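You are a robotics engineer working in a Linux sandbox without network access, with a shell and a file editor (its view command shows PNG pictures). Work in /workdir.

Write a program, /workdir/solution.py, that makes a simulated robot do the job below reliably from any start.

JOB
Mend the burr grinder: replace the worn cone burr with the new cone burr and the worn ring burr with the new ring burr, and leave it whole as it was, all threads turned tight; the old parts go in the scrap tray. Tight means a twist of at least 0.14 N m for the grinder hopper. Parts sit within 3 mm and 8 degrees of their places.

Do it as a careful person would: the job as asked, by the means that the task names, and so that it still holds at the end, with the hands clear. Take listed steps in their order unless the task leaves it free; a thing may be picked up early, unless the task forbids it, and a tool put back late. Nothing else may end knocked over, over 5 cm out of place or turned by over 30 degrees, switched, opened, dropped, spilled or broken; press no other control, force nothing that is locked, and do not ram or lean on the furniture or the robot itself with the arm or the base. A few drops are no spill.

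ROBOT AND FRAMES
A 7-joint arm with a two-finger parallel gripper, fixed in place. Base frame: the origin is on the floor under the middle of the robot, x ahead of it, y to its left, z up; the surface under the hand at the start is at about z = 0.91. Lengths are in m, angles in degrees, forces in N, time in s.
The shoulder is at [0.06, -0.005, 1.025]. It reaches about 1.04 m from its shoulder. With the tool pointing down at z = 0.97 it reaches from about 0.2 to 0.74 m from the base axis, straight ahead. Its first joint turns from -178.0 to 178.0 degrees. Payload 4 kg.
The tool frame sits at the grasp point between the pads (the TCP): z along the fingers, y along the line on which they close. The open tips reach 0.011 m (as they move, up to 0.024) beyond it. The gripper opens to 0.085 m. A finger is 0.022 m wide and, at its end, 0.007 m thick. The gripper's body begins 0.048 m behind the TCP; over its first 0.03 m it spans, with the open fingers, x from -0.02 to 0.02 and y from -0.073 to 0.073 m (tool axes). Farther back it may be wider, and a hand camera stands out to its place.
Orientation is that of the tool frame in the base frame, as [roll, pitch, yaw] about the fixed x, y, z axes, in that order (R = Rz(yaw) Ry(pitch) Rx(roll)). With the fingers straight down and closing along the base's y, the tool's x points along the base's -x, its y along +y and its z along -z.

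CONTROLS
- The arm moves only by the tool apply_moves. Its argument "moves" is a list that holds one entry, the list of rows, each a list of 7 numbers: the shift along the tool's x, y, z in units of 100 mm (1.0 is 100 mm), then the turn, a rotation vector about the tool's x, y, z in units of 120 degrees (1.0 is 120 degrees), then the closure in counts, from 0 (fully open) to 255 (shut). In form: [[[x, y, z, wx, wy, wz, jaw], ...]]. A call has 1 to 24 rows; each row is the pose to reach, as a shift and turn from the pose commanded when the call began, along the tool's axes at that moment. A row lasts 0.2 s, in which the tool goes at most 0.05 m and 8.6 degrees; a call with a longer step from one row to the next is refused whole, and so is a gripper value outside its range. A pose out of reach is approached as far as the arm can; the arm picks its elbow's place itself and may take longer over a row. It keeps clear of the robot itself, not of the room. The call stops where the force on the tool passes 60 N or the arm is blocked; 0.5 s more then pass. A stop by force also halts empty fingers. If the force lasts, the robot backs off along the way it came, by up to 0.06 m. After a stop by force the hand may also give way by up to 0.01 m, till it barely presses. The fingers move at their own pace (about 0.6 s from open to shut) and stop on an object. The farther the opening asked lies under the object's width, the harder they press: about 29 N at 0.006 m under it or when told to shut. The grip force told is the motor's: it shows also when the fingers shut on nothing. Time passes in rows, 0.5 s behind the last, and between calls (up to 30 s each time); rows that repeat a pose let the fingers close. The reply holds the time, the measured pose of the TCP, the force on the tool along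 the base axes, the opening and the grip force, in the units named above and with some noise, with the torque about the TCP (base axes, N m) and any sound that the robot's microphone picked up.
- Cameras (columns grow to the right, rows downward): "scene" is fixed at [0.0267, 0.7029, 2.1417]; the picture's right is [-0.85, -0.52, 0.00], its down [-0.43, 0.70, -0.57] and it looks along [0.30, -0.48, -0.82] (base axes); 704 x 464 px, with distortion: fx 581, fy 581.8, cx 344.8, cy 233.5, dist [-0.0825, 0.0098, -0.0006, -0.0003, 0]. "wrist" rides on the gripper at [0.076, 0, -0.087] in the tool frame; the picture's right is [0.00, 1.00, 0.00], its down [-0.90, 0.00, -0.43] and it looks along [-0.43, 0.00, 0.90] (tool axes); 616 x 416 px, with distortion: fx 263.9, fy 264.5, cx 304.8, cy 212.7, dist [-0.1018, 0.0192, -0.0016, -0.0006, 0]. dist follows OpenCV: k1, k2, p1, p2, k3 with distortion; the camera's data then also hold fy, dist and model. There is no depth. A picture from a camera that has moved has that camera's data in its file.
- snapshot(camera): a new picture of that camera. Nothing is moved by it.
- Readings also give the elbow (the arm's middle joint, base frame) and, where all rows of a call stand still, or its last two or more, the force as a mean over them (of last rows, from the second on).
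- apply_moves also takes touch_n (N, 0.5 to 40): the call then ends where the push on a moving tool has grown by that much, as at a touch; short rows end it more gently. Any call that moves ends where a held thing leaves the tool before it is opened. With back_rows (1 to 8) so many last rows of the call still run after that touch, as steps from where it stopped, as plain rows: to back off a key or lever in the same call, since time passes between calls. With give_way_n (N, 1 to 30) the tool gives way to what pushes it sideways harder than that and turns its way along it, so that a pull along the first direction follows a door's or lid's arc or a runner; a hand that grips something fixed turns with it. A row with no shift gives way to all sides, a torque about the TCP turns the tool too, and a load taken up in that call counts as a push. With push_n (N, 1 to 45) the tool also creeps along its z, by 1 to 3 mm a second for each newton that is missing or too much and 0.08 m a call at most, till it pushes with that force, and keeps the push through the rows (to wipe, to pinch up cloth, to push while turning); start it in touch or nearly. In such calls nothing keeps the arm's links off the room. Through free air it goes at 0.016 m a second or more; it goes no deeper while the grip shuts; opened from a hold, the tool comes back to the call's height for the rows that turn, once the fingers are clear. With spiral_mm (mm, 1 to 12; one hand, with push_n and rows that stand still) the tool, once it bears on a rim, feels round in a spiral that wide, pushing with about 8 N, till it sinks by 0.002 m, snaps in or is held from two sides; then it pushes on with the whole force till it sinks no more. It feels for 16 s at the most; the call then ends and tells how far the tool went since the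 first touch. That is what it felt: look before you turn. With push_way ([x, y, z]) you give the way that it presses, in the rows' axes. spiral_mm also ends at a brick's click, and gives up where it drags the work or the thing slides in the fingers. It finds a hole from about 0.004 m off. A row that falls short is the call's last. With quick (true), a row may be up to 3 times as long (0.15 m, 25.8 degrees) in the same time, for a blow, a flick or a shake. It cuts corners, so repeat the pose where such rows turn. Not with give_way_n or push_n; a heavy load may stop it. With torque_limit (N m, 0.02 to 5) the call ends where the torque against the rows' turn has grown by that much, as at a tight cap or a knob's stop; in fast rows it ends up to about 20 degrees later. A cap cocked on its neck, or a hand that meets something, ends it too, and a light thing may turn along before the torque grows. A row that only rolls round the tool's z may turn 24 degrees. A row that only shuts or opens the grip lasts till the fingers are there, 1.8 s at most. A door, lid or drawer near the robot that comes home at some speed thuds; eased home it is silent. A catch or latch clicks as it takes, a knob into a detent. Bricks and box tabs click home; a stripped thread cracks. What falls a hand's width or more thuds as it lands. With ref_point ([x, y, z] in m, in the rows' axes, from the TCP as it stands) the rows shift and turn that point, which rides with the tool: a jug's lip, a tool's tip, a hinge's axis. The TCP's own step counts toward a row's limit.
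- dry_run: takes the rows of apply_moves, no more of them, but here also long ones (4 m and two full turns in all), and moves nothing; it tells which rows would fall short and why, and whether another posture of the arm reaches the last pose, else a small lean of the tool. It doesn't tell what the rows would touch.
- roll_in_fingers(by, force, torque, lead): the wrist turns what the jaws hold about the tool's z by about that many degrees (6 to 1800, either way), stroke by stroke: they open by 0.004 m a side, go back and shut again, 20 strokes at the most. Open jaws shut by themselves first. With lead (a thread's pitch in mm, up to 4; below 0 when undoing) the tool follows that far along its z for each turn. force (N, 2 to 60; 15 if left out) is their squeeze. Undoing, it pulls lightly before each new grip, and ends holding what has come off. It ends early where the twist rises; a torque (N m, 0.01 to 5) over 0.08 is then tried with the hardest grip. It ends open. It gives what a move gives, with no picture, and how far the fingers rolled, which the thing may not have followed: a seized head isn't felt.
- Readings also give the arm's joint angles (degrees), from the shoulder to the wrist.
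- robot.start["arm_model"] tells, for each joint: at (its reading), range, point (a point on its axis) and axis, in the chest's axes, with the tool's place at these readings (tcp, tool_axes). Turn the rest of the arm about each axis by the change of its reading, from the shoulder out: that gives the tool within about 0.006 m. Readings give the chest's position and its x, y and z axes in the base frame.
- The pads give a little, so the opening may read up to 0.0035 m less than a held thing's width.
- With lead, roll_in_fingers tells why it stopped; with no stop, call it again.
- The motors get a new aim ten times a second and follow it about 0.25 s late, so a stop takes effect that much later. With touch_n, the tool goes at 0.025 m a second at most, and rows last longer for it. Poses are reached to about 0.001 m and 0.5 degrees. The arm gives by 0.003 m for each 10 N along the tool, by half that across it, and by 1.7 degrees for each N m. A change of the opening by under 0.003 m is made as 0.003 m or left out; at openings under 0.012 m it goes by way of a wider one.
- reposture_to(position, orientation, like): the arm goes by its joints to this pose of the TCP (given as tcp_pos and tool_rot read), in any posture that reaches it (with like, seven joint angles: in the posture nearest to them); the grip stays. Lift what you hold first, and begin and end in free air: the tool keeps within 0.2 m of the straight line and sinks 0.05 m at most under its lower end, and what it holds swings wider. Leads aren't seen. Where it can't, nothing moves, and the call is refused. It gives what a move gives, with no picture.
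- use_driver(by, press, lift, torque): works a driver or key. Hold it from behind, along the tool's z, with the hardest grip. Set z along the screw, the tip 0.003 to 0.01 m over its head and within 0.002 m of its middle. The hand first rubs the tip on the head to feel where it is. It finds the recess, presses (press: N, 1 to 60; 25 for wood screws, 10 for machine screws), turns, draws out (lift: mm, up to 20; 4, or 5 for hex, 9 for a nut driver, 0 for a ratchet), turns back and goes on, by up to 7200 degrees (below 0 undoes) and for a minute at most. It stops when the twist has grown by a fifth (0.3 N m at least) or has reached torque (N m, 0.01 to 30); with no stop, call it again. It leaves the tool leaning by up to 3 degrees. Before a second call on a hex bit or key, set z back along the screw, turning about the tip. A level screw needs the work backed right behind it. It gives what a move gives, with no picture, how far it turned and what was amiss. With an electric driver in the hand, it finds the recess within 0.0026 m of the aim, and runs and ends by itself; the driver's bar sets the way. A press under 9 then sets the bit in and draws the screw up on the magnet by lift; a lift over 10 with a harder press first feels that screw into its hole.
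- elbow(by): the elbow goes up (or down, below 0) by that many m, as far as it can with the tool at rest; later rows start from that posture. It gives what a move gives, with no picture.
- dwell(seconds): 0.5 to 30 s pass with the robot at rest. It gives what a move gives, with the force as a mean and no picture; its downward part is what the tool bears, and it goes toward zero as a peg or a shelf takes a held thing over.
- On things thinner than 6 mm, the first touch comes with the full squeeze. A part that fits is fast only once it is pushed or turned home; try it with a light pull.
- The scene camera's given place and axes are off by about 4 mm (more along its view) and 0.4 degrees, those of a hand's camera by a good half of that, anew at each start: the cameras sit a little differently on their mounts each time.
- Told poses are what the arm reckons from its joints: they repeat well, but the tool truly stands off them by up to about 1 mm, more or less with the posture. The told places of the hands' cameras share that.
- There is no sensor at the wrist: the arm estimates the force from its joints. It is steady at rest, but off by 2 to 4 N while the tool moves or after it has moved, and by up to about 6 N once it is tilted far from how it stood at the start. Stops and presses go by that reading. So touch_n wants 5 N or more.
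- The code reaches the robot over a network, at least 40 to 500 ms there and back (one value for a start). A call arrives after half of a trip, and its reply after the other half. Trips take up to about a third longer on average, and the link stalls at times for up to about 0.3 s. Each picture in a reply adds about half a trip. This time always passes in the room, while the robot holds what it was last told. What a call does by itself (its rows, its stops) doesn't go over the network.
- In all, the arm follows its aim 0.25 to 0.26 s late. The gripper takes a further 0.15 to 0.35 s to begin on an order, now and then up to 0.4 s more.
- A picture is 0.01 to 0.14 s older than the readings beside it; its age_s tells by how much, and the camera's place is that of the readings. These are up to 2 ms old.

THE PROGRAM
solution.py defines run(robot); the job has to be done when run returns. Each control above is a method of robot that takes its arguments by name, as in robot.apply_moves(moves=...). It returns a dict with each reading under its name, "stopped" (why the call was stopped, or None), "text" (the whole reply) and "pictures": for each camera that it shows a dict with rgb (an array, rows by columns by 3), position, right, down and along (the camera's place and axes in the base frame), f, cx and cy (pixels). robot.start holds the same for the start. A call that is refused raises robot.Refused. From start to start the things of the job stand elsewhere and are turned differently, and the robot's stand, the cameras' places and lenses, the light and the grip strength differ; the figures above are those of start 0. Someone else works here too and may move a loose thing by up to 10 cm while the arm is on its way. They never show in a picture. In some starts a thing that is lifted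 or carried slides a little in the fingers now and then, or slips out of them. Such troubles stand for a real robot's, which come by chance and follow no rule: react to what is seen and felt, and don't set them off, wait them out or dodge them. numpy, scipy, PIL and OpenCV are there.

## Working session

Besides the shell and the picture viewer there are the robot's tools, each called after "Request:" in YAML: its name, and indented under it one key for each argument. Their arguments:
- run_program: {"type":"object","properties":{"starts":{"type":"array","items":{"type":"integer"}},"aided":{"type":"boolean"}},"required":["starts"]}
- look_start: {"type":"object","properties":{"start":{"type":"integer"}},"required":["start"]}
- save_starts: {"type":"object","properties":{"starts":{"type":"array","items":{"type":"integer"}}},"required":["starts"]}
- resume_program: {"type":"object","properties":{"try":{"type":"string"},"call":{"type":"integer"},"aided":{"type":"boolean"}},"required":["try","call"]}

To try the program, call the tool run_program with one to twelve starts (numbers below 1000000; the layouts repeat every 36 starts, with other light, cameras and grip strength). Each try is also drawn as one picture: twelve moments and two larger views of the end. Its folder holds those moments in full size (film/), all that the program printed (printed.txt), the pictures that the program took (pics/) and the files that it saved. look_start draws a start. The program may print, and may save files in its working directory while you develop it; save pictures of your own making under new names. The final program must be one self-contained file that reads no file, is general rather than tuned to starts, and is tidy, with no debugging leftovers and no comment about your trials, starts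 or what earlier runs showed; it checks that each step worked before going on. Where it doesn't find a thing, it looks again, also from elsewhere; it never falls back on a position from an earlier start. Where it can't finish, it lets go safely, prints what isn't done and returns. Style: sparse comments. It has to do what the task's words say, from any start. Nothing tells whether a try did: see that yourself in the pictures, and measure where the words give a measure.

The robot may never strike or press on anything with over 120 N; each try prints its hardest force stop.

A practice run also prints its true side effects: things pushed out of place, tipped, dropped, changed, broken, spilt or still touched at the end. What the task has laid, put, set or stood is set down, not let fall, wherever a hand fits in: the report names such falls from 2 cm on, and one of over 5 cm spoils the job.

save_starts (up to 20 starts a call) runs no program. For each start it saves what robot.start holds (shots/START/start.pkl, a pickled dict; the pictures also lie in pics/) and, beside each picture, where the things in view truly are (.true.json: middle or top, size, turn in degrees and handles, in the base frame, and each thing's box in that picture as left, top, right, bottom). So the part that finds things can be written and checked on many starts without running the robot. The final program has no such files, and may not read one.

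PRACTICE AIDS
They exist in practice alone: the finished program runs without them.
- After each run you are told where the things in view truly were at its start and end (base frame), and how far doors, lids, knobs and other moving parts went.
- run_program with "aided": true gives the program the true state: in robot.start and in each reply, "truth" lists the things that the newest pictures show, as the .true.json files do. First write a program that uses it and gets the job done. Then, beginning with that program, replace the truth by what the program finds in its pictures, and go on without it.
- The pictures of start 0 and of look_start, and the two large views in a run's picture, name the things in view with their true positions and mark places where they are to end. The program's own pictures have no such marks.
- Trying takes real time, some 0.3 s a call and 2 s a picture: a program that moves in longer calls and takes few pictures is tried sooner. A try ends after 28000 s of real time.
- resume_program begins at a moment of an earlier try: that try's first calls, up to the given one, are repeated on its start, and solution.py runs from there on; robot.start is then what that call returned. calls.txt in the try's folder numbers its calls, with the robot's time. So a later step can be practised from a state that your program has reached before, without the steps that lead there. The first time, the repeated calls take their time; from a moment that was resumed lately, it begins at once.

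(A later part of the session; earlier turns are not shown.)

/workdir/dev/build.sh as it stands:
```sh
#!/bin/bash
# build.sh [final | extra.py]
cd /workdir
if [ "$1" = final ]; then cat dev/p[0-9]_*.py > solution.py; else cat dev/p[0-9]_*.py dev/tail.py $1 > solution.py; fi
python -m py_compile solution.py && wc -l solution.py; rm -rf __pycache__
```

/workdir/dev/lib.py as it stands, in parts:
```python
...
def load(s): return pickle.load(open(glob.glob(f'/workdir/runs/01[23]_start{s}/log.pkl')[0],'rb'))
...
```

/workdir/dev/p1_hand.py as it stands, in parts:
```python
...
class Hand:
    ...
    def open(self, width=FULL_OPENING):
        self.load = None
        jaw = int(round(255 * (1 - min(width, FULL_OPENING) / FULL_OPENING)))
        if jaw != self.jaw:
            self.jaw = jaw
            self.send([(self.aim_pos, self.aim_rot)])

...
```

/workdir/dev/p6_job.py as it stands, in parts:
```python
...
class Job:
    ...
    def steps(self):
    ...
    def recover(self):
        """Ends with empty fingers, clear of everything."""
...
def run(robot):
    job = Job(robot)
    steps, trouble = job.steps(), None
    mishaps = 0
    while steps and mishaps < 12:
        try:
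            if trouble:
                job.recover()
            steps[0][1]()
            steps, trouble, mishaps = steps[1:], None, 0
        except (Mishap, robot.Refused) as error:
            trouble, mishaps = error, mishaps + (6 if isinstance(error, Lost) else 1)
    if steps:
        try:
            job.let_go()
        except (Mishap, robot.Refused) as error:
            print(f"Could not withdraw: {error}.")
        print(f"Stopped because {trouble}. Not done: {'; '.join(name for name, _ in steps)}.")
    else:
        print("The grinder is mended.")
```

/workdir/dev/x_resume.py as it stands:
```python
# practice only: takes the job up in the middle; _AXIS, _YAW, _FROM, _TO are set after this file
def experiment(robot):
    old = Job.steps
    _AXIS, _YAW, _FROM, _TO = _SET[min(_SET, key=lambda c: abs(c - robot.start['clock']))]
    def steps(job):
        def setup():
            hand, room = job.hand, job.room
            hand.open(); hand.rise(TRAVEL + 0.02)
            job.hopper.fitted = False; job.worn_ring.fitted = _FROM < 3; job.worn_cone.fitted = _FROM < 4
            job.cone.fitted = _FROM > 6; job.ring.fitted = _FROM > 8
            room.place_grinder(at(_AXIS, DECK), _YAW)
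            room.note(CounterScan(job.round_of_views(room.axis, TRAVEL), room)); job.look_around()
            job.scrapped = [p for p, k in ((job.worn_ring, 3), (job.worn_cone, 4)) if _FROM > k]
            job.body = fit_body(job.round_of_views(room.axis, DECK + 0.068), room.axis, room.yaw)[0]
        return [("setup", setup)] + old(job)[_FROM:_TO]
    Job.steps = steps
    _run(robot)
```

Request:
run_program:
  starts: [136,137,138,139,140,141,142,143,144,145,146,147]

```text
start 136: the program ran to its end; ended at 658 s after 244 calls; force stops 0; side effects: none; picture: runs/053_start136/film.png
truly, at the start (base frame, m): new cone burr middle [0.304, 0.078, 0.932], turned 50.0 degrees; new ring burr middle [0.263, 0.27, 0.923], turned 180.0 degrees; grinder hopper middle [0.45, 0.0, 1.099], turned -90.0 degrees; scrap tray top [0.438, -0.18, 0.914], turned -72.0 degrees; burr grinder middle [0.438, 0.0, 0.994], turned -90.0 degrees; spares pad middle [0.38, 0.2, 0.912], turned -90.0 degrees; scrap tray middle [0.438, -0.18, 0.924], turned -72.0 degrees; grinder leaflet middle [0.658, -0.025, 1.043], turned -87.0 degrees
truly, at the end (base frame, m): new cone burr middle [0.45, 0.0, 1.082], turned 90.0 degrees; new ring burr middle [0.45, 0.0, 1.073], turned 89.0 degrees; grinder hopper middle [0.45, 0.0, 1.099], turned -146.0 degrees; worn cone burr middle [0.446, -0.208, 0.936], turned 22.0 degrees; worn ring burr middle [0.427, -0.15, 0.927], turned -152.0 degrees; scrap tray top [0.438, -0.18, 0.914], turned -72.0 degrees; burr grinder middle [0.438, 0.0, 0.994], turned -90.0 degrees; grinder leaflet middle [0.658, -0.025, 1.043], turned -87.0 degrees; scrap tray middle [0.438, -0.18, 0.924], turned -72.0 degrees; spares pad middle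 [0.38, 0.2, 0.912], turned -90.0 degrees
The grinder is mended.

start 137: the program ran to its end; ended at 584 s after 226 calls; force stops 0; side effects: none; picture: runs/053_start137/film.png
truly, at the start (base frame, m): new cone burr middle [0.495, 0.232, 0.932], turned -17.0 degrees; new ring burr middle [0.267, 0.107, 0.923], turned -134.0 degrees; grinder hopper middle [0.45, 0.1, 1.099], turned -78.0 degrees; worn cone burr middle [0.45, 0.1, 1.082], turned -90.0 degrees; worn ring burr middle [0.45, 0.1, 1.073], turned -90.0 degrees; scrap tray top [0.414, -0.077, 0.914], turned -110.0 degrees; burr grinder middle [0.438, 0.1, 0.994], turned -90.0 degrees; grinder leaflet middle [0.643, 0.077, 1.043], turned -93.0 degrees; scrap tray middle [0.414, -0.077, 0.924], turned -110.0 degrees; spares pad middle [0.38, 0.3, 0.912], turned -90.0 degrees
truly, at the end (base frame, m): new cone burr middle [0.45, 0.1, 1.082], turned 30.0 degrees; new ring burr middle [0.45, 0.1, 1.073], turned -91.0 degrees; grinder hopper middle [0.45, 0.1, 1.099], turned -132.0 degrees; worn cone burr middle [0.424, -0.048, 0.936], turned 152.0 degrees; worn ring burr middle [0.403, -0.107, 0.927], turned 143.0 degrees; scrap tray top [0.414, -0.077, 0.914], turned -110.0 degrees; burr grinder middle [0.438, 0.1, 0.994], turned -90.0 degrees; grinder leaflet middle [0.643, 0.077, 1.043], turned -93.0 degrees; scrap tray middle [0.414, -0.077, 0.924], turned -110.0 degrees; spares pad middle [0.38, 0.3, 0.912], turned -90.0 degrees
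truly, parts that move: sink unit cupboard door turns from 0 (shut) to 94 (open) degrees: 0 at the start, 0 to 0 on the way, 0 at the end
The grinder is mended.

start 138: the program ran to its end; ended at 636 s after 251 calls; force stops 0; side effects: none; picture: runs/053_start138/film.png
truly, at the start (base frame, m): new cone burr middle [0.493, 0.329, 0.932], turned -87.0 degrees; new ring burr middle [0.309, 0.153, 0.923], turned -131.0 degrees; grinder hopper middle [0.45, 0.05, 1.099], turned -90.0 degrees; worn cone burr middle [0.45, 0.05, 1.082], turned -90.0 degrees; worn ring burr middle [0.45, 0.05, 1.073], turned -90.0 degrees; scrap tray top [0.392, -0.118, 0.914], turned -85.0 degrees; burr grinder middle [0.438, 0.05, 0.994], turned -90.0 degrees; grinder leaflet middle [0.669, 0.072, 1.043], turned -85.0 degrees; spares pad middle [0.38, 0.25, 0.912], turned -90.0 degrees; scrap tray middle [0.392, -0.118, 0.924], turned -85.0 degrees
truly, at the end (base frame, m): new cone burr middle [0.45, 0.05, 1.082], turned -29.0 degrees; new ring burr middle [0.45, 0.05, 1.073], turned -91.0 degrees; grinder hopper middle [0.45, 0.05, 1.099], turned -163.0 degrees; worn cone burr middle [0.39, -0.087, 0.936], turned 25.0 degrees; worn ring burr middle [0.394, -0.149, 0.927], turned -5.0 degrees; scrap tray top [0.392, -0.118, 0.914], turned -85.0 degrees; burr grinder middle [0.438, 0.05, 0.994], turned -90.0 degrees; grinder leaflet middle [0.669, 0.072, 1.043], turned -85.0 degrees; scrap tray middle [0.392, -0.118, 0.924], turned -85.0 degrees; spares pad middle [0.38, 0.25, 0.912], turned -90.0 degrees
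truly, parts that move: tap spout turns from 0 (shut) to 60 (open) degrees: 0 at the start, 0 to 0 on the way, 0 at the end; tap lever turns from 0 (shut) to 40 (open) degrees: 0 at the start, 0 to 0 on the way, 0 at the end
The grinder is mended.

start 139: the program ran to its end; ended at 630 s after 257 calls; force stops 0; side effects: none; picture: runs/053_start139/film.png
truly, at the start (base frame, m): new cone burr middle [0.502, 0.244, 0.932], turned -127.0 degrees; new ring burr middle [0.515, 0.329, 0.923], turned 64.0 degrees; grinder hopper middle [0.45, 0.05, 1.099], turned -90.0 degrees; worn cone burr middle [0.45, 0.05, 1.082], turned -90.0 degrees; worn ring burr middle [0.45, 0.05, 1.073], turned -90.0 degrees; scrap tray top [0.461, -0.164, 0.914], turned -87.0 degrees; burr grinder middle [0.438, 0.05, 0.994], turned -90.0 degrees; grinder leaflet middle [0.66, -0.046, 1.043], turned -94.0 degrees; spares pad middle [0.38, 0.25, 0.912], turned -90.0 degrees; scrap tray middle [0.461, -0.164, 0.924], turned -87.0 degrees
truly, at the end (base frame, m): new cone burr middle [0.45, 0.05, 1.082], turned -89.0 degrees; new ring burr middle [0.45, 0.05, 1.073], turned 91.0 degrees; grinder hopper middle [0.45, 0.05, 1.099], turned -147.0 degrees; worn cone burr middle [0.46, -0.194, 0.936], turned -6.0 degrees; worn ring burr middle [0.458, -0.131, 0.927], turned -178.0 degrees; scrap tray top [0.461, -0.164, 0.914], turned -87.0 degrees; burr grinder middle [0.438, 0.05, 0.994], turned -90.0 degrees; grinder leaflet middle [0.66, -0.046, 1.043], turned -94.0 degrees; scrap tray middle [0.461, -0.164, 0.924], turned -87.0 degrees; spares pad middle [0.38, 0.25, 0.912], turned -90.0 degrees
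truly, parts that move: tap spout turns from 0 (shut) to 60 (open) degrees: 0 at the start, 0 to 0 on the way, 0 at the end; tap lever turns from 0 (shut) to 40 (open) degrees: 0 at the start, 0 to 0 on the way, 0 at the end
The grinder is mended.

start 140: the program ran to its end; ended at 551 s after 248 calls; force stops 0; side effects: none; picture: runs/053_start140/film.png
truly, at the start (base frame, m): new cone burr middle [0.689, -0.254, 0.932], turned -158.0 degrees; new ring burr middle [0.461, -0.095, 0.926], turned -2.0 degrees; grinder hopper middle [0.46, -0.318, 1.099], turned -135.0 degrees; scrap tray top [0.306, -0.455, 0.914], turned -142.0 degrees; spares pad middle [0.552, -0.127, 0.912], turned -135.0 degrees; burr grinder middle [0.451, -0.309, 0.994], turned -135.0 degrees
truly, at the end (base frame, m): new cone burr middle [0.459, -0.318, 1.082], turned -135.0 degrees; new ring burr middle [0.459, -0.319, 1.073], turned 44.0 degrees; grinder hopper middle [0.46, -0.318, 1.099], turned 162.0 degrees; worn cone burr middle [0.33, -0.437, 0.936], turned 126.0 degrees; worn ring burr middle [0.282, -0.476, 0.927], turned -40.0 degrees; scrap tray top [0.306, -0.455, 0.914], turned -142.0 degrees; burr grinder middle [0.451, -0.309, 0.994], turned -135.0 degrees; grinder leaflet middle [0.553, -0.515, 1.043], turned -142.0 degrees; scrap tray middle [0.306, -0.455, 0.924], turned -142.0 degrees; spares pad middle [0.552, -0.127, 0.912], turned -135.0 degrees
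truly, parts that move: tap lever turns from 0 (shut) to 40 (open) degrees: 0 at the start, 0 to 0 on the way, 0 at the end
The grinder is mended.

start 141: the program ran to its end; ended at 551 s after 231 calls; force stops 0; side effects: none; picture: runs/053_start141/film.png
truly, at the start (base frame, m): new cone burr middle [0.285, 0.157, 0.932], turned -168.0 degrees; new ring burr middle [0.578, 0.173, 0.923], turned 121.0 degrees; grinder hopper middle [0.5, 0.0, 1.099], turned -90.0 degrees; scrap tray top [0.523, -0.169, 0.914], turned -84.0 degrees; burr grinder middle [0.488, 0.0, 0.994], turned -90.0 degrees; spares pad middle [0.43, 0.2, 0.912], turned -90.0 degrees; scrap tray middle [0.523, -0.169, 0.924], turned -84.0 degrees; grinder leaflet middle [0.731, -0.058, 1.043], turned -91.0 degrees
truly, at the end (base frame, m): new cone burr middle [0.5, 0.0, 1.082], turned -149.0 degrees; new ring burr middle [0.5, 0.0, 1.073], turned 90.0 degrees; grinder hopper middle [0.5, 0.0, 1.099], turned -148.0 degrees; worn cone burr middle [0.518, -0.136, 0.936], turned -146.0 degrees; worn ring burr middle [0.525, -0.198, 0.927], turned -14.0 degrees; scrap tray top [0.523, -0.169, 0.914], turned -84.0 degrees; burr grinder middle [0.487, 0.0, 0.994], turned -90.0 degrees; grinder leaflet middle [0.731, -0.058, 1.043], turned -91.0 degrees; scrap tray middle [0.523, -0.169, 0.924], turned -84.0 degrees; spares pad middle [0.43, 0.2, 0.912], turned -90.0 degrees
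The grinder is mended.

start 142: the program ran to its end; ended at 696 s after 280 calls; force stops 0; side effects: none; picture: runs/053_start142/film.png
truly, at the start (base frame, m): new cone burr middle [0.291, -0.011, 0.932], turned -136.0 degrees; new ring burr middle [0.416, 0.194, 0.927], turned -58.0 degrees; grinder hopper middle [0.5, -0.05, 1.099], turned -90.0 degrees; scrap tray top [0.502, -0.289, 0.914], turned -114.0 degrees; burr grinder middle [0.488, -0.05, 0.994], turned -90.0 degrees; spares pad middle [0.471, 0.167, 0.912], turned -92.0 degrees; scrap tray middle [0.502, -0.289, 0.924], turned -114.0 degrees; grinder leaflet middle [0.71, -0.046, 1.043], turned -92.0 degrees
truly, at the end (base frame, m): new cone burr middle [0.5, -0.05, 1.082], turned -90.0 degrees; new ring burr middle [0.5, -0.05, 1.073], turned -89.0 degrees; grinder hopper middle [0.5, -0.05, 1.099], turned -146.0 degrees; worn ring burr middle [0.511, -0.26, 0.927], turned 171.0 degrees; scrap tray top [0.502, -0.289, 0.914], turned -114.0 degrees; burr grinder middle [0.487, -0.05, 0.994], turned -90.0 degrees; grinder leaflet middle [0.71, -0.046, 1.043], turned -92.0 degrees; spares pad middle [0.471, 0.167, 0.912], turned -92.0 degrees; scrap tray middle [0.502, -0.289, 0.924], turned -114.0 degrees
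The grinder is mended.

start 143: the program ran to its end; ended at 700 s after 299 calls; force stops 0; side effects: none; picture: runs/053_start143/film.png
truly, at the start (base frame, m): new cone burr middle [0.596, -0.191, 0.932], turned 66.0 degrees; new ring burr middle [0.476, -0.273, 0.926], turned -72.0 degrees; grinder hopper middle [0.389, -0.389, 1.099], turned -135.0 degrees; worn cone burr middle [0.389, -0.389, 1.082], turned -135.0 degrees; worn ring burr middle [0.389, -0.389, 1.073], turned -135.0 degrees; scrap tray top [0.199, -0.523, 0.914], turned -118.0 degrees; spares pad middle [0.433, -0.209, 0.912], turned -116.0 degrees; burr grinder middle [0.38, -0.38, 0.994], turned -135.0 degrees; grinder leaflet middle [0.533, -0.519, 1.043], turned -140.0 degrees
truly, at the end (base frame, m): new cone burr middle [0.389, -0.389, 1.082], turned 105.0 degrees; new ring burr middle [0.389, -0.389, 1.073], turned -136.0 degrees; grinder hopper middle [0.389, -0.389, 1.099], turned 162.0 degrees; worn cone burr middle [0.185, -0.549, 0.924], turned 48.0 degrees; worn ring burr middle [0.213, -0.496, 0.927], turned 145.0 degrees; scrap tray top [0.199, -0.523, 0.914], turned -118.0 degrees; burr grinder middle [0.38, -0.38, 0.994], turned -135.0 degrees; grinder leaflet middle [0.533, -0.519, 1.043], turned -140.0 degrees; spares pad middle [0.433, -0.209, 0.912], turned -116.0 degrees; scrap tray middle [0.199, -0.523, 0.924], turned -118.0 degrees
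truly, parts that move: tap lever turns from 0 (shut) to 40 (open) degrees: 0 at the start, 0 to 0 on the way, 0 at the end
The grinder is mended.

start 144: the program ran to its end; ended at 613 s after 266 calls; force stops 0; side effects: none; picture: runs/053_start144/film.png
truly, at the start (base frame, m): new cone burr middle [0.613, 0.224, 0.932], turned 148.0 degrees; new ring burr middle [0.346, 0.291, 0.925], turned -118.0 degrees; grinder hopper middle [0.5, 0.05, 1.099], turned -90.0 degrees; scrap tray top [0.463, -0.139, 0.914], turned -113.0 degrees; scrap tray middle [0.463, -0.139, 0.924], turned -113.0 degrees; burr grinder middle [0.488, 0.05, 0.994], turned -90.0 degrees; grinder leaflet middle [0.71, -0.055, 1.043], turned -96.0 degrees
truly, at the end (base frame, m): new cone burr middle [0.5, 0.05, 1.082], turned -150.0 degrees; new ring burr middle [0.5, 0.05, 1.073], turned -93.0 degrees; grinder hopper middle [0.5, 0.05, 1.099], turned -148.0 degrees; worn cone burr middle [0.476, -0.11, 0.936], turned 145.0 degrees; worn ring burr middle [0.45, -0.166, 0.927], turned -43.0 degrees; scrap tray top [0.463, -0.139, 0.914], turned -113.0 degrees; burr grinder middle [0.487, 0.05, 0.994], turned -90.0 degrees; grinder leaflet middle [0.71, -0.055, 1.043], turned -96.0 degrees; scrap tray middle [0.463, -0.139, 0.924], turned -113.0 degrees; spares pad middle [0.43, 0.25, 0.912], turned -90.0 degrees
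truly, parts that move: tap spout turns from 0 (shut) to 60 (open) degrees: 0 at the start, 0 to 0 on the way, 0 at the end; tap lever turns from 0 (shut) to 40 (open) degrees: 0 at the start, 0 to 0 on the way, 0 at the end
The grinder is mended.

start 145: the program ran to its end; ended at 632 s after 267 calls; force stops 0; side effects: none; picture: runs/053_start145/film.png
truly, at the start (base frame, m): new cone burr middle [0.333, 0.17, 0.934], turned -159.0 degrees; new ring burr middle [0.482, 0.133, 0.926], turned 124.0 degrees; grinder hopper middle [0.45, 0.0, 1.099], turned -90.0 degrees; scrap tray top [0.376, -0.171, 0.914], turned -100.0 degrees; burr grinder middle [0.438, 0.0, 0.994], turned -90.0 degrees; scrap tray middle [0.376, -0.171, 0.924], turned -100.0 degrees; spares pad middle [0.425, 0.187, 0.912], turned -106.0 degrees; grinder leaflet middle [0.645, -0.062, 1.043], turned -85.0 degrees
truly, at the end (base frame, m): new cone burr middle [0.45, 0.0, 1.082], turned -89.0 degrees; new ring burr middle [0.45, 0.0, 1.073], turned 90.0 degrees; grinder hopper middle [0.45, 0.0, 1.099], turned -146.0 degrees; worn cone burr middle [0.382, -0.141, 0.936], turned 142.0 degrees; worn ring burr middle [0.372, -0.202, 0.927], turned 157.0 degrees; scrap tray top [0.376, -0.171, 0.914], turned -100.0 degrees; burr grinder middle [0.437, 0.0, 0.994], turned -90.0 degrees; grinder leaflet middle [0.645, -0.062, 1.043], turned -85.0 degrees; scrap tray middle [0.376, -0.171, 0.924], turned -100.0 degrees; spares pad middle [0.425, 0.187, 0.912], turned -106.0 degrees
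truly, parts that move: tap lever turns from 0 (shut) to 40 (open) degrees: 0 at the start, 0 to 0 on the way, 0 at the end; tap spout turns from 0 (shut) to 60 (open) degrees: 0 at the start, 0 to 0 on the way, 0 at the end
The grinder is mended.

start 146: the program ran to its end; ended at 567 s after 230 calls; force stops 0; side effects: none; picture: runs/053_start146/film.png
truly, at the start (base frame, m): new cone burr middle [0.472, 0.378, 0.932], turned -70.0 degrees; new ring burr middle [0.26, 0.302, 0.923], turned -85.0 degrees; grinder hopper middle [0.45, 0.1, 1.099], turned -90.0 degrees; scrap tray top [0.398, -0.137, 0.914], turned -115.0 degrees; burr grinder middle [0.438, 0.1, 0.994], turned -90.0 degrees; scrap tray middle [0.398, -0.137, 0.924], turned -115.0 degrees; grinder leaflet middle [0.659, 0.122, 1.043], turned -87.0 degrees
truly, at the end (base frame, m): new cone burr middle [0.45, 0.1, 1.082], turned -30.0 degrees; new ring burr middle [0.45, 0.1, 1.073], turned -91.0 degrees; grinder hopper middle [0.45, 0.1, 1.099], turned -153.0 degrees; worn cone burr middle [0.412, -0.109, 0.936], turned 142.0 degrees; worn ring burr middle [0.387, -0.165, 0.927], turned 153.0 degrees; scrap tray top [0.398, -0.137, 0.914], turned -115.0 degrees; burr grinder middle [0.438, 0.1, 0.994], turned -90.0 degrees; grinder leaflet middle [0.659, 0.122, 1.043], turned -87.0 degrees; spares pad middle [0.38, 0.3, 0.912], turned -90.0 degrees; scrap tray middle [0.398, -0.137, 0.924], turned -115.0 degrees
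truly, parts that move: tap spout turns from 0 (shut) to 60 (open) degrees: 0 at the start, 0 to 0 on the way, 0 at the end; tap lever turns from 0 (shut) to 40 (open) degrees: 0 at the start, 0 to 0 on the way, 0 at the end
The grinder is mended.

start 147: the program ran to its end; ended at 544 s after 227 calls; force stops 0; side effects: none; picture: runs/053_start147/film.png
truly, at the start (base frame, m): new cone burr middle [0.387, 0.207, 0.932], turned 44.0 degrees; new ring burr middle [0.499, 0.385, 0.923], turned -135.0 degrees; grinder hopper middle [0.55, 0.1, 1.099], turned -90.0 degrees; scrap tray top [0.506, -0.104, 0.914], turned -76.0 degrees; scrap tray middle [0.506, -0.104, 0.924], turned -76.0 degrees; burr grinder middle [0.538, 0.1, 0.994], turned -90.0 degrees; grinder leaflet middle [0.756, -0.016, 1.043], turned -94.0 degrees
truly, at the end (base frame, m): new cone burr middle [0.55, 0.1, 1.082], turned 90.0 degrees; new ring burr middle [0.55, 0.1, 1.073], turned -92.0 degrees; grinder hopper middle [0.55, 0.1, 1.099], turned -154.0 degrees; worn cone burr middle [0.514, -0.133, 0.936], turned 4.0 degrees; worn ring burr middle [0.498, -0.074, 0.927], turned -170.0 degrees; scrap tray top [0.506, -0.104, 0.914], turned -76.0 degrees; burr grinder middle [0.537, 0.1, 0.994], turned -90.0 degrees; grinder leaflet middle [0.756, -0.016, 1.043], turned -94.0 degrees; scrap tray middle [0.506, -0.104, 0.924], turned -76.0 degrees; spares pad middle [0.48, 0.3, 0.912], turned -90.0 degrees
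truly, parts that move: tap spout turns from 0 (shut) to 60 (open) degrees: 0 at the start, 0 to 0 on the way, 0 at the end; tap lever turns from 0 (shut) to 40 (open) degrees: 0 at the start, 0 to 0 on the way, 0 at the end
The grinder is mended.
```

View /workdir/runs/053_start142/film.png

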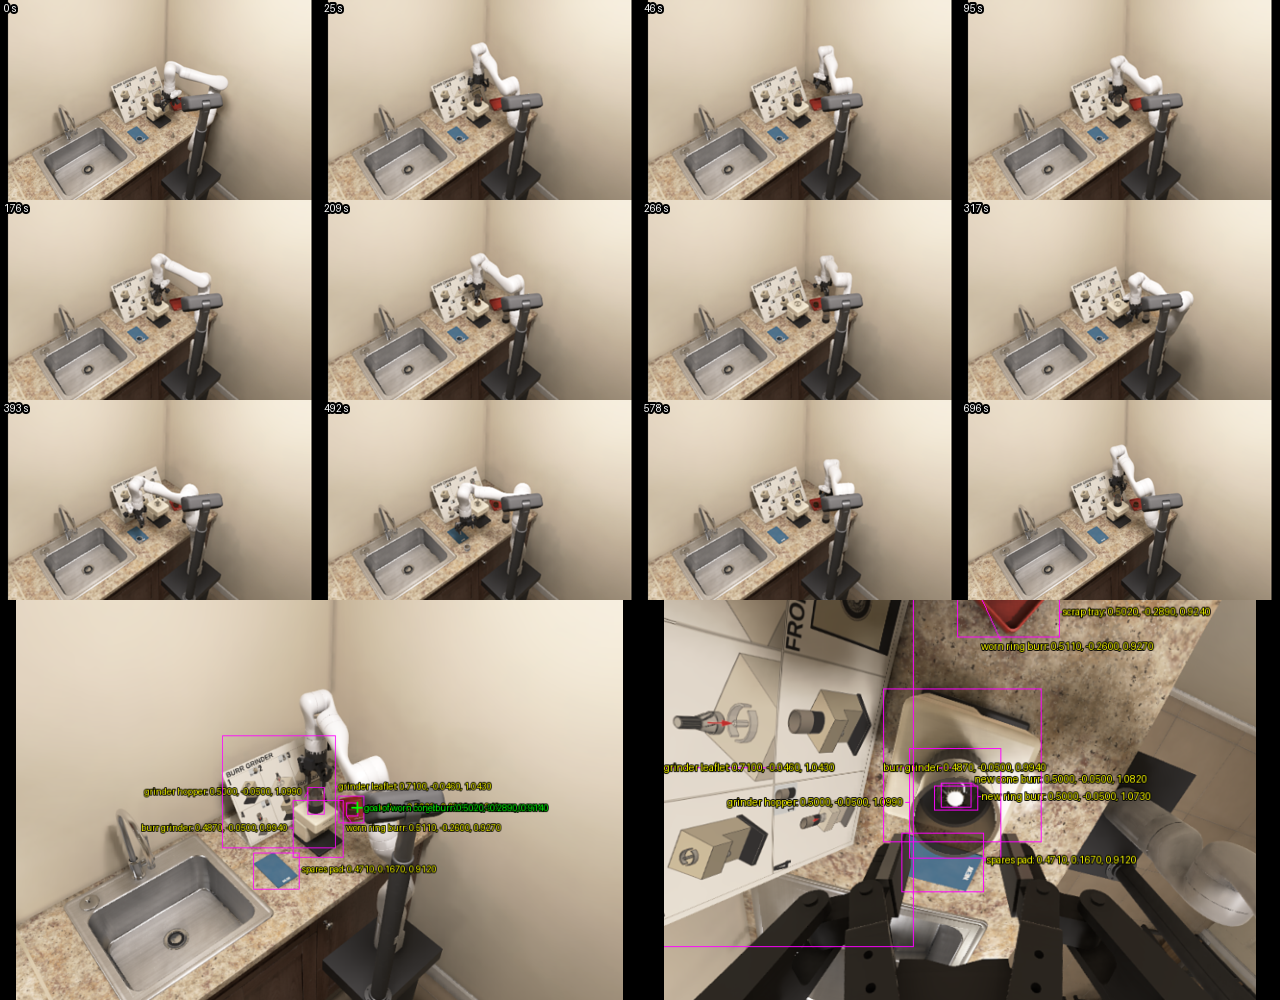

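View /workdir/runs/053_start143/film.png

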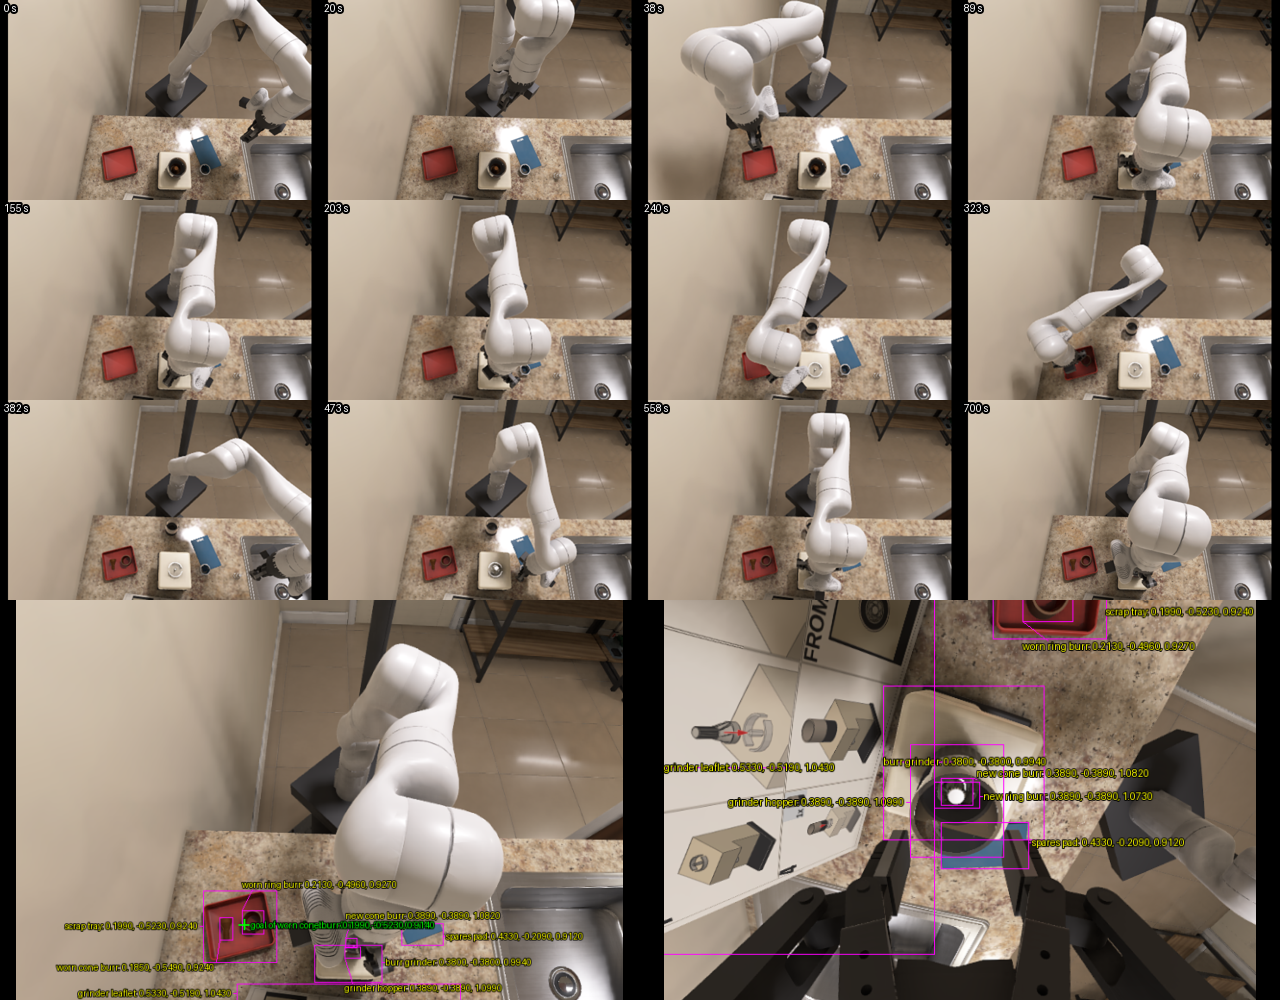

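```bash
cd /workdir && cat dev/unaided.py; ls runs/053_start142/pics | head -4; ls runs/053_start142/pics/*.png | wc -l; ls runs/053_start142/film; cat dev/res.sh
```

```text
exec(open('/workdir/dev/lib.py').read())
def pics(run):
    d='/workdir/runs/'+run
    calls=[int(l.split()[0]) for l in open(d+'/calls.txt') if 'snapshot' in l]
    files=sorted([f for f in glob.glob(d+'/pics/*.png') if '/000_' not in f],key=lambda f:int(f.split('/')[-1].split('_')[0]))
    return dict(zip(calls,files))
def pview(f,width):
    p=json.load(open(f[:-4]+'.json')); p['rgb']=cv2.imread(f)[:,:,::-1]; v=View(p)
    C=np.array([[0,1,0],[-0.9026,0,-0.4305],[-0.4305,0,0.9026]]); v.tool=v.rot.T@C; v.tcp=v.pos-v.tool@[0.076,0,-0.087]
    v.hide_gripper(v.tcp,v.tool,width/2); return v
000_scene.json
000_scene.png
000_wrist.json
000_wrist.png
54
00_0s.png
01_25s.png
02_46s.png
03_95s.png
04_176s.png
05_209s.png
06_266s.png
07_317s.png
08_393s.png
09_492s.png
10_578s.png
11_696s.png
#!/bin/bash
# res.sh "{clock: ((x,y),yaw,from,to)}"
cd /workdir; (cat dev/x_resume.py; echo "_SET=$1") > /tmp/xx.py; dev/build.sh /tmp/xx.py
```

```bash
cd /workdir && cat > /tmp/m.py <<'EOF'
import glob, json, cv2, numpy as np
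def pics(run):
    d='/workdir/runs/'+run
    calls=[(int(l.split()[0]),float(l.split()[1])) for l in open(d+'/calls.txt') if 'snapshot' in l]
    files=sorted([f for f in glob.glob(d+'/pics/*.png') if '/000_' not in f],key=lambda f:int(f.split('/')[-1].split('_')[0]))
    return list(zip(calls,files))
rows=[]
for run,tray in (('053_start142',(0.502,-0.289,0.92)),('053_start143',(0.199,-0.523,0.92))):
    P=pics(run); print(run,[int(t) for (c,t),f in P])
    tiles=[]
    for (c,t),f in P:
        if 'wrist' not in f or t<200: continue
        p=json.load(open(f[:-4]+'.json'))
        d=np.array(tray)-p['position']; z=d@p['along']
        u=d@p['right']/z*p['f']+p['cx']; v=d@p['down']/z*p['f']+p['cy']
        if z>0 and 60<u<556 and 40<v<330:
            im=cv2.resize(cv2.imread(f),(308,208)); cv2.putText(im,f'{run[-3:]} {t:.0f}s',(4,16),0,0.55,(0,255,255),2); tiles.append(im)
    tiles=[tiles[k] for k in np.unique(np.linspace(0,len(tiles)-1,8).astype(int))]
    tiles+=[np.zeros_like(tiles[0])]*(8-len(tiles))
    rows+=[np.hstack(tiles[:4]),np.hstack(tiles[4:])]
cv2.imwrite('/tmp/tray_check.png',np.vstack(rows))
EOF
python /tmp/m.py
```

```text
053_start142 [12, 17, 21, 25, 28, 35, 39, 43, 46, 63, 66, 70, 74, 205, 209, 212, 216, 235, 258, 271, 274, 278, 282, 286, 290, 293, 297, 321, 369, 373, 377, 380, 385, 389, 393, 396, 416, 434, 438, 442, 445, 466, 488, 492, 496, 499, 517, 578, 581, 585, 589, 604]
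053_start143 [12, 16, 19, 22, 25, 29, 32, 39, 42, 45, 49, 66, 69, 72, 76, 193, 196, 199, 203, 219, 247, 250, 253, 257, 276, 280, 283, 286, 326, 338, 342, 345, 348, 353, 356, 360, 363, 386, 427, 430, 433, 437, 441, 445, 449, 452, 470, 492, 495, 499, 502, 519, 583, 586, 590, 593, 606]
```

View /tmp/tray_check.png

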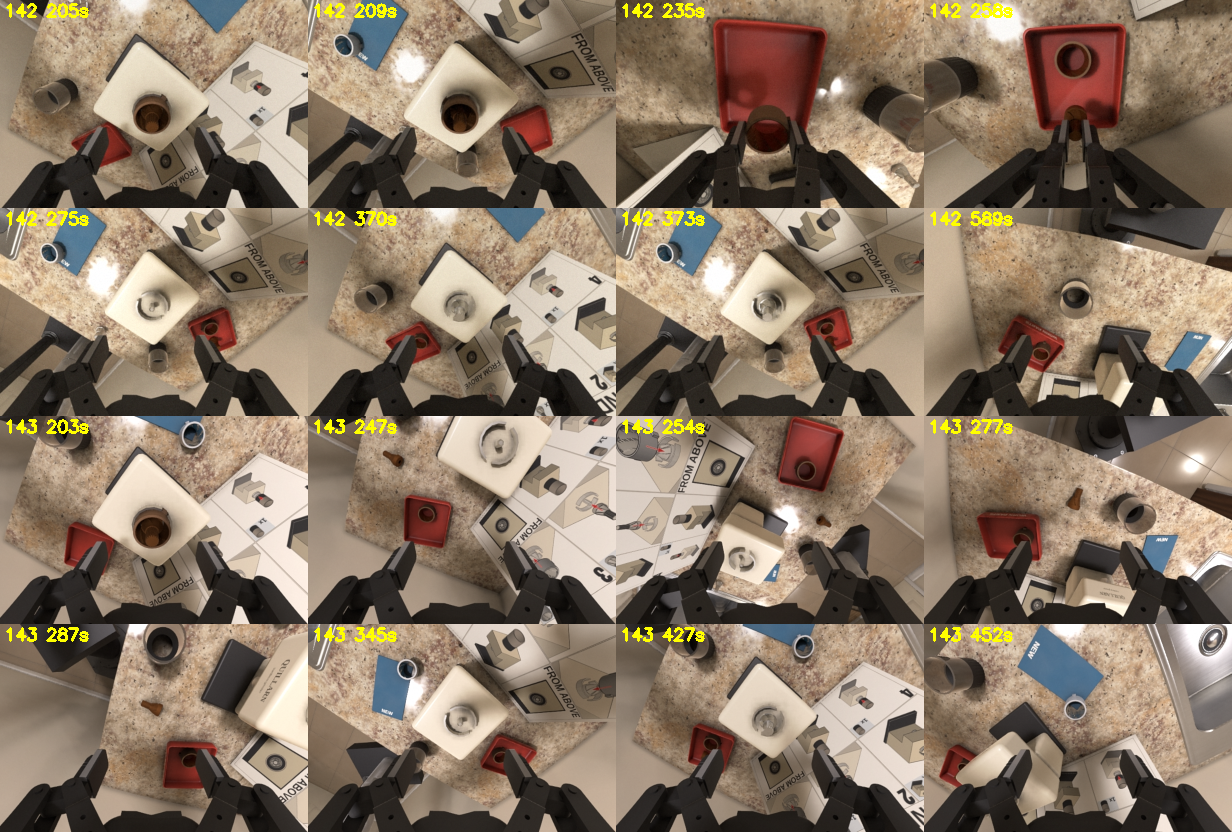

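```bash
cd /workdir && cat > /tmp/m2.py <<'EOF'
exec(open('/tmp/m.py').read().split('rows=[]')[0])
tiles=[]
for (c,t),f in pics('053_start142'):
    if 'wrist' not in f or t<270: continue
    p=json.load(open(f[:-4]+'.json'))
    d=np.array((0.502,-0.289,0.92))-p['position']; z=d@p['along']
    u=int(d@p['right']/z*p['f']+p['cx']); v=int(d@p['down']/z*p['f']+p['cy'])
    if z>0 and 75<u<540 and 75<v<340:
        im=cv2.resize(cv2.imread(f)[v-75:v+75,u-75:u+75],(300,300),interpolation=cv2.INTER_CUBIC); cv2.putText(im,f'{t:.0f}s',(4,16),0,0.55,(0,255,255),2); tiles.append(im)
cv2.imwrite('/tmp/tray142.png',np.hstack(tiles[-4:]))
EOF
python /tmp/m2.py
mkdir -p dev/bak7 && cp dev/p[0-9]_*.py dev/bak7/
python - <<'EOF'
f='/workdir/dev/p6_job.py'
s=open(f).read()
a="""            if trouble:
                job.recover()
"""
b="""            if trouble:
                print(f"Trying again to {steps[0][0]}: {trouble}.")
                job.recover()
"""
assert s.count(a)==1
open(f,'w').write(s.replace(a,b))
EOF
grep -n "def steps" -A16 dev/p6_job.py; dev/build.sh final
```

```text
16:    def steps(self):
17-        return [("find the grinder", self.find_grinder),
18-                ("look over the counter", self.look_around),
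19-                ("take off the hopper", self.take_off_hopper),
20-                ("put the worn ring burr in the tray", lambda: self.scrap(self.worn_ring)),
21-                ("put the worn cone burr in the tray", lambda: self.scrap(self.worn_cone, self.worn_ring)),
22-                ("look at the empty seat", self.note_deck),
23-                ("fit the new cone burr", lambda: self.fit_burr(self.cone, self.insert_cone)),
24-                ("look at the seat with the cone burr", self.note_deck),
25-                ("fit the new ring burr", lambda: self.fit_burr(self.ring, self.insert_ring)),
26-                ("screw on the hopper", self.fit_hopper)]
27-
28-    # ------------------------------------------------------------ getting about
29-
30-    def cross(self, goal, creep=False):
31-        """Up and across to over the stance; a load is carried no higher than the things on the way make it."""
32-        hand, start = self.hand, self.hand.goal
1918 solution.py
```

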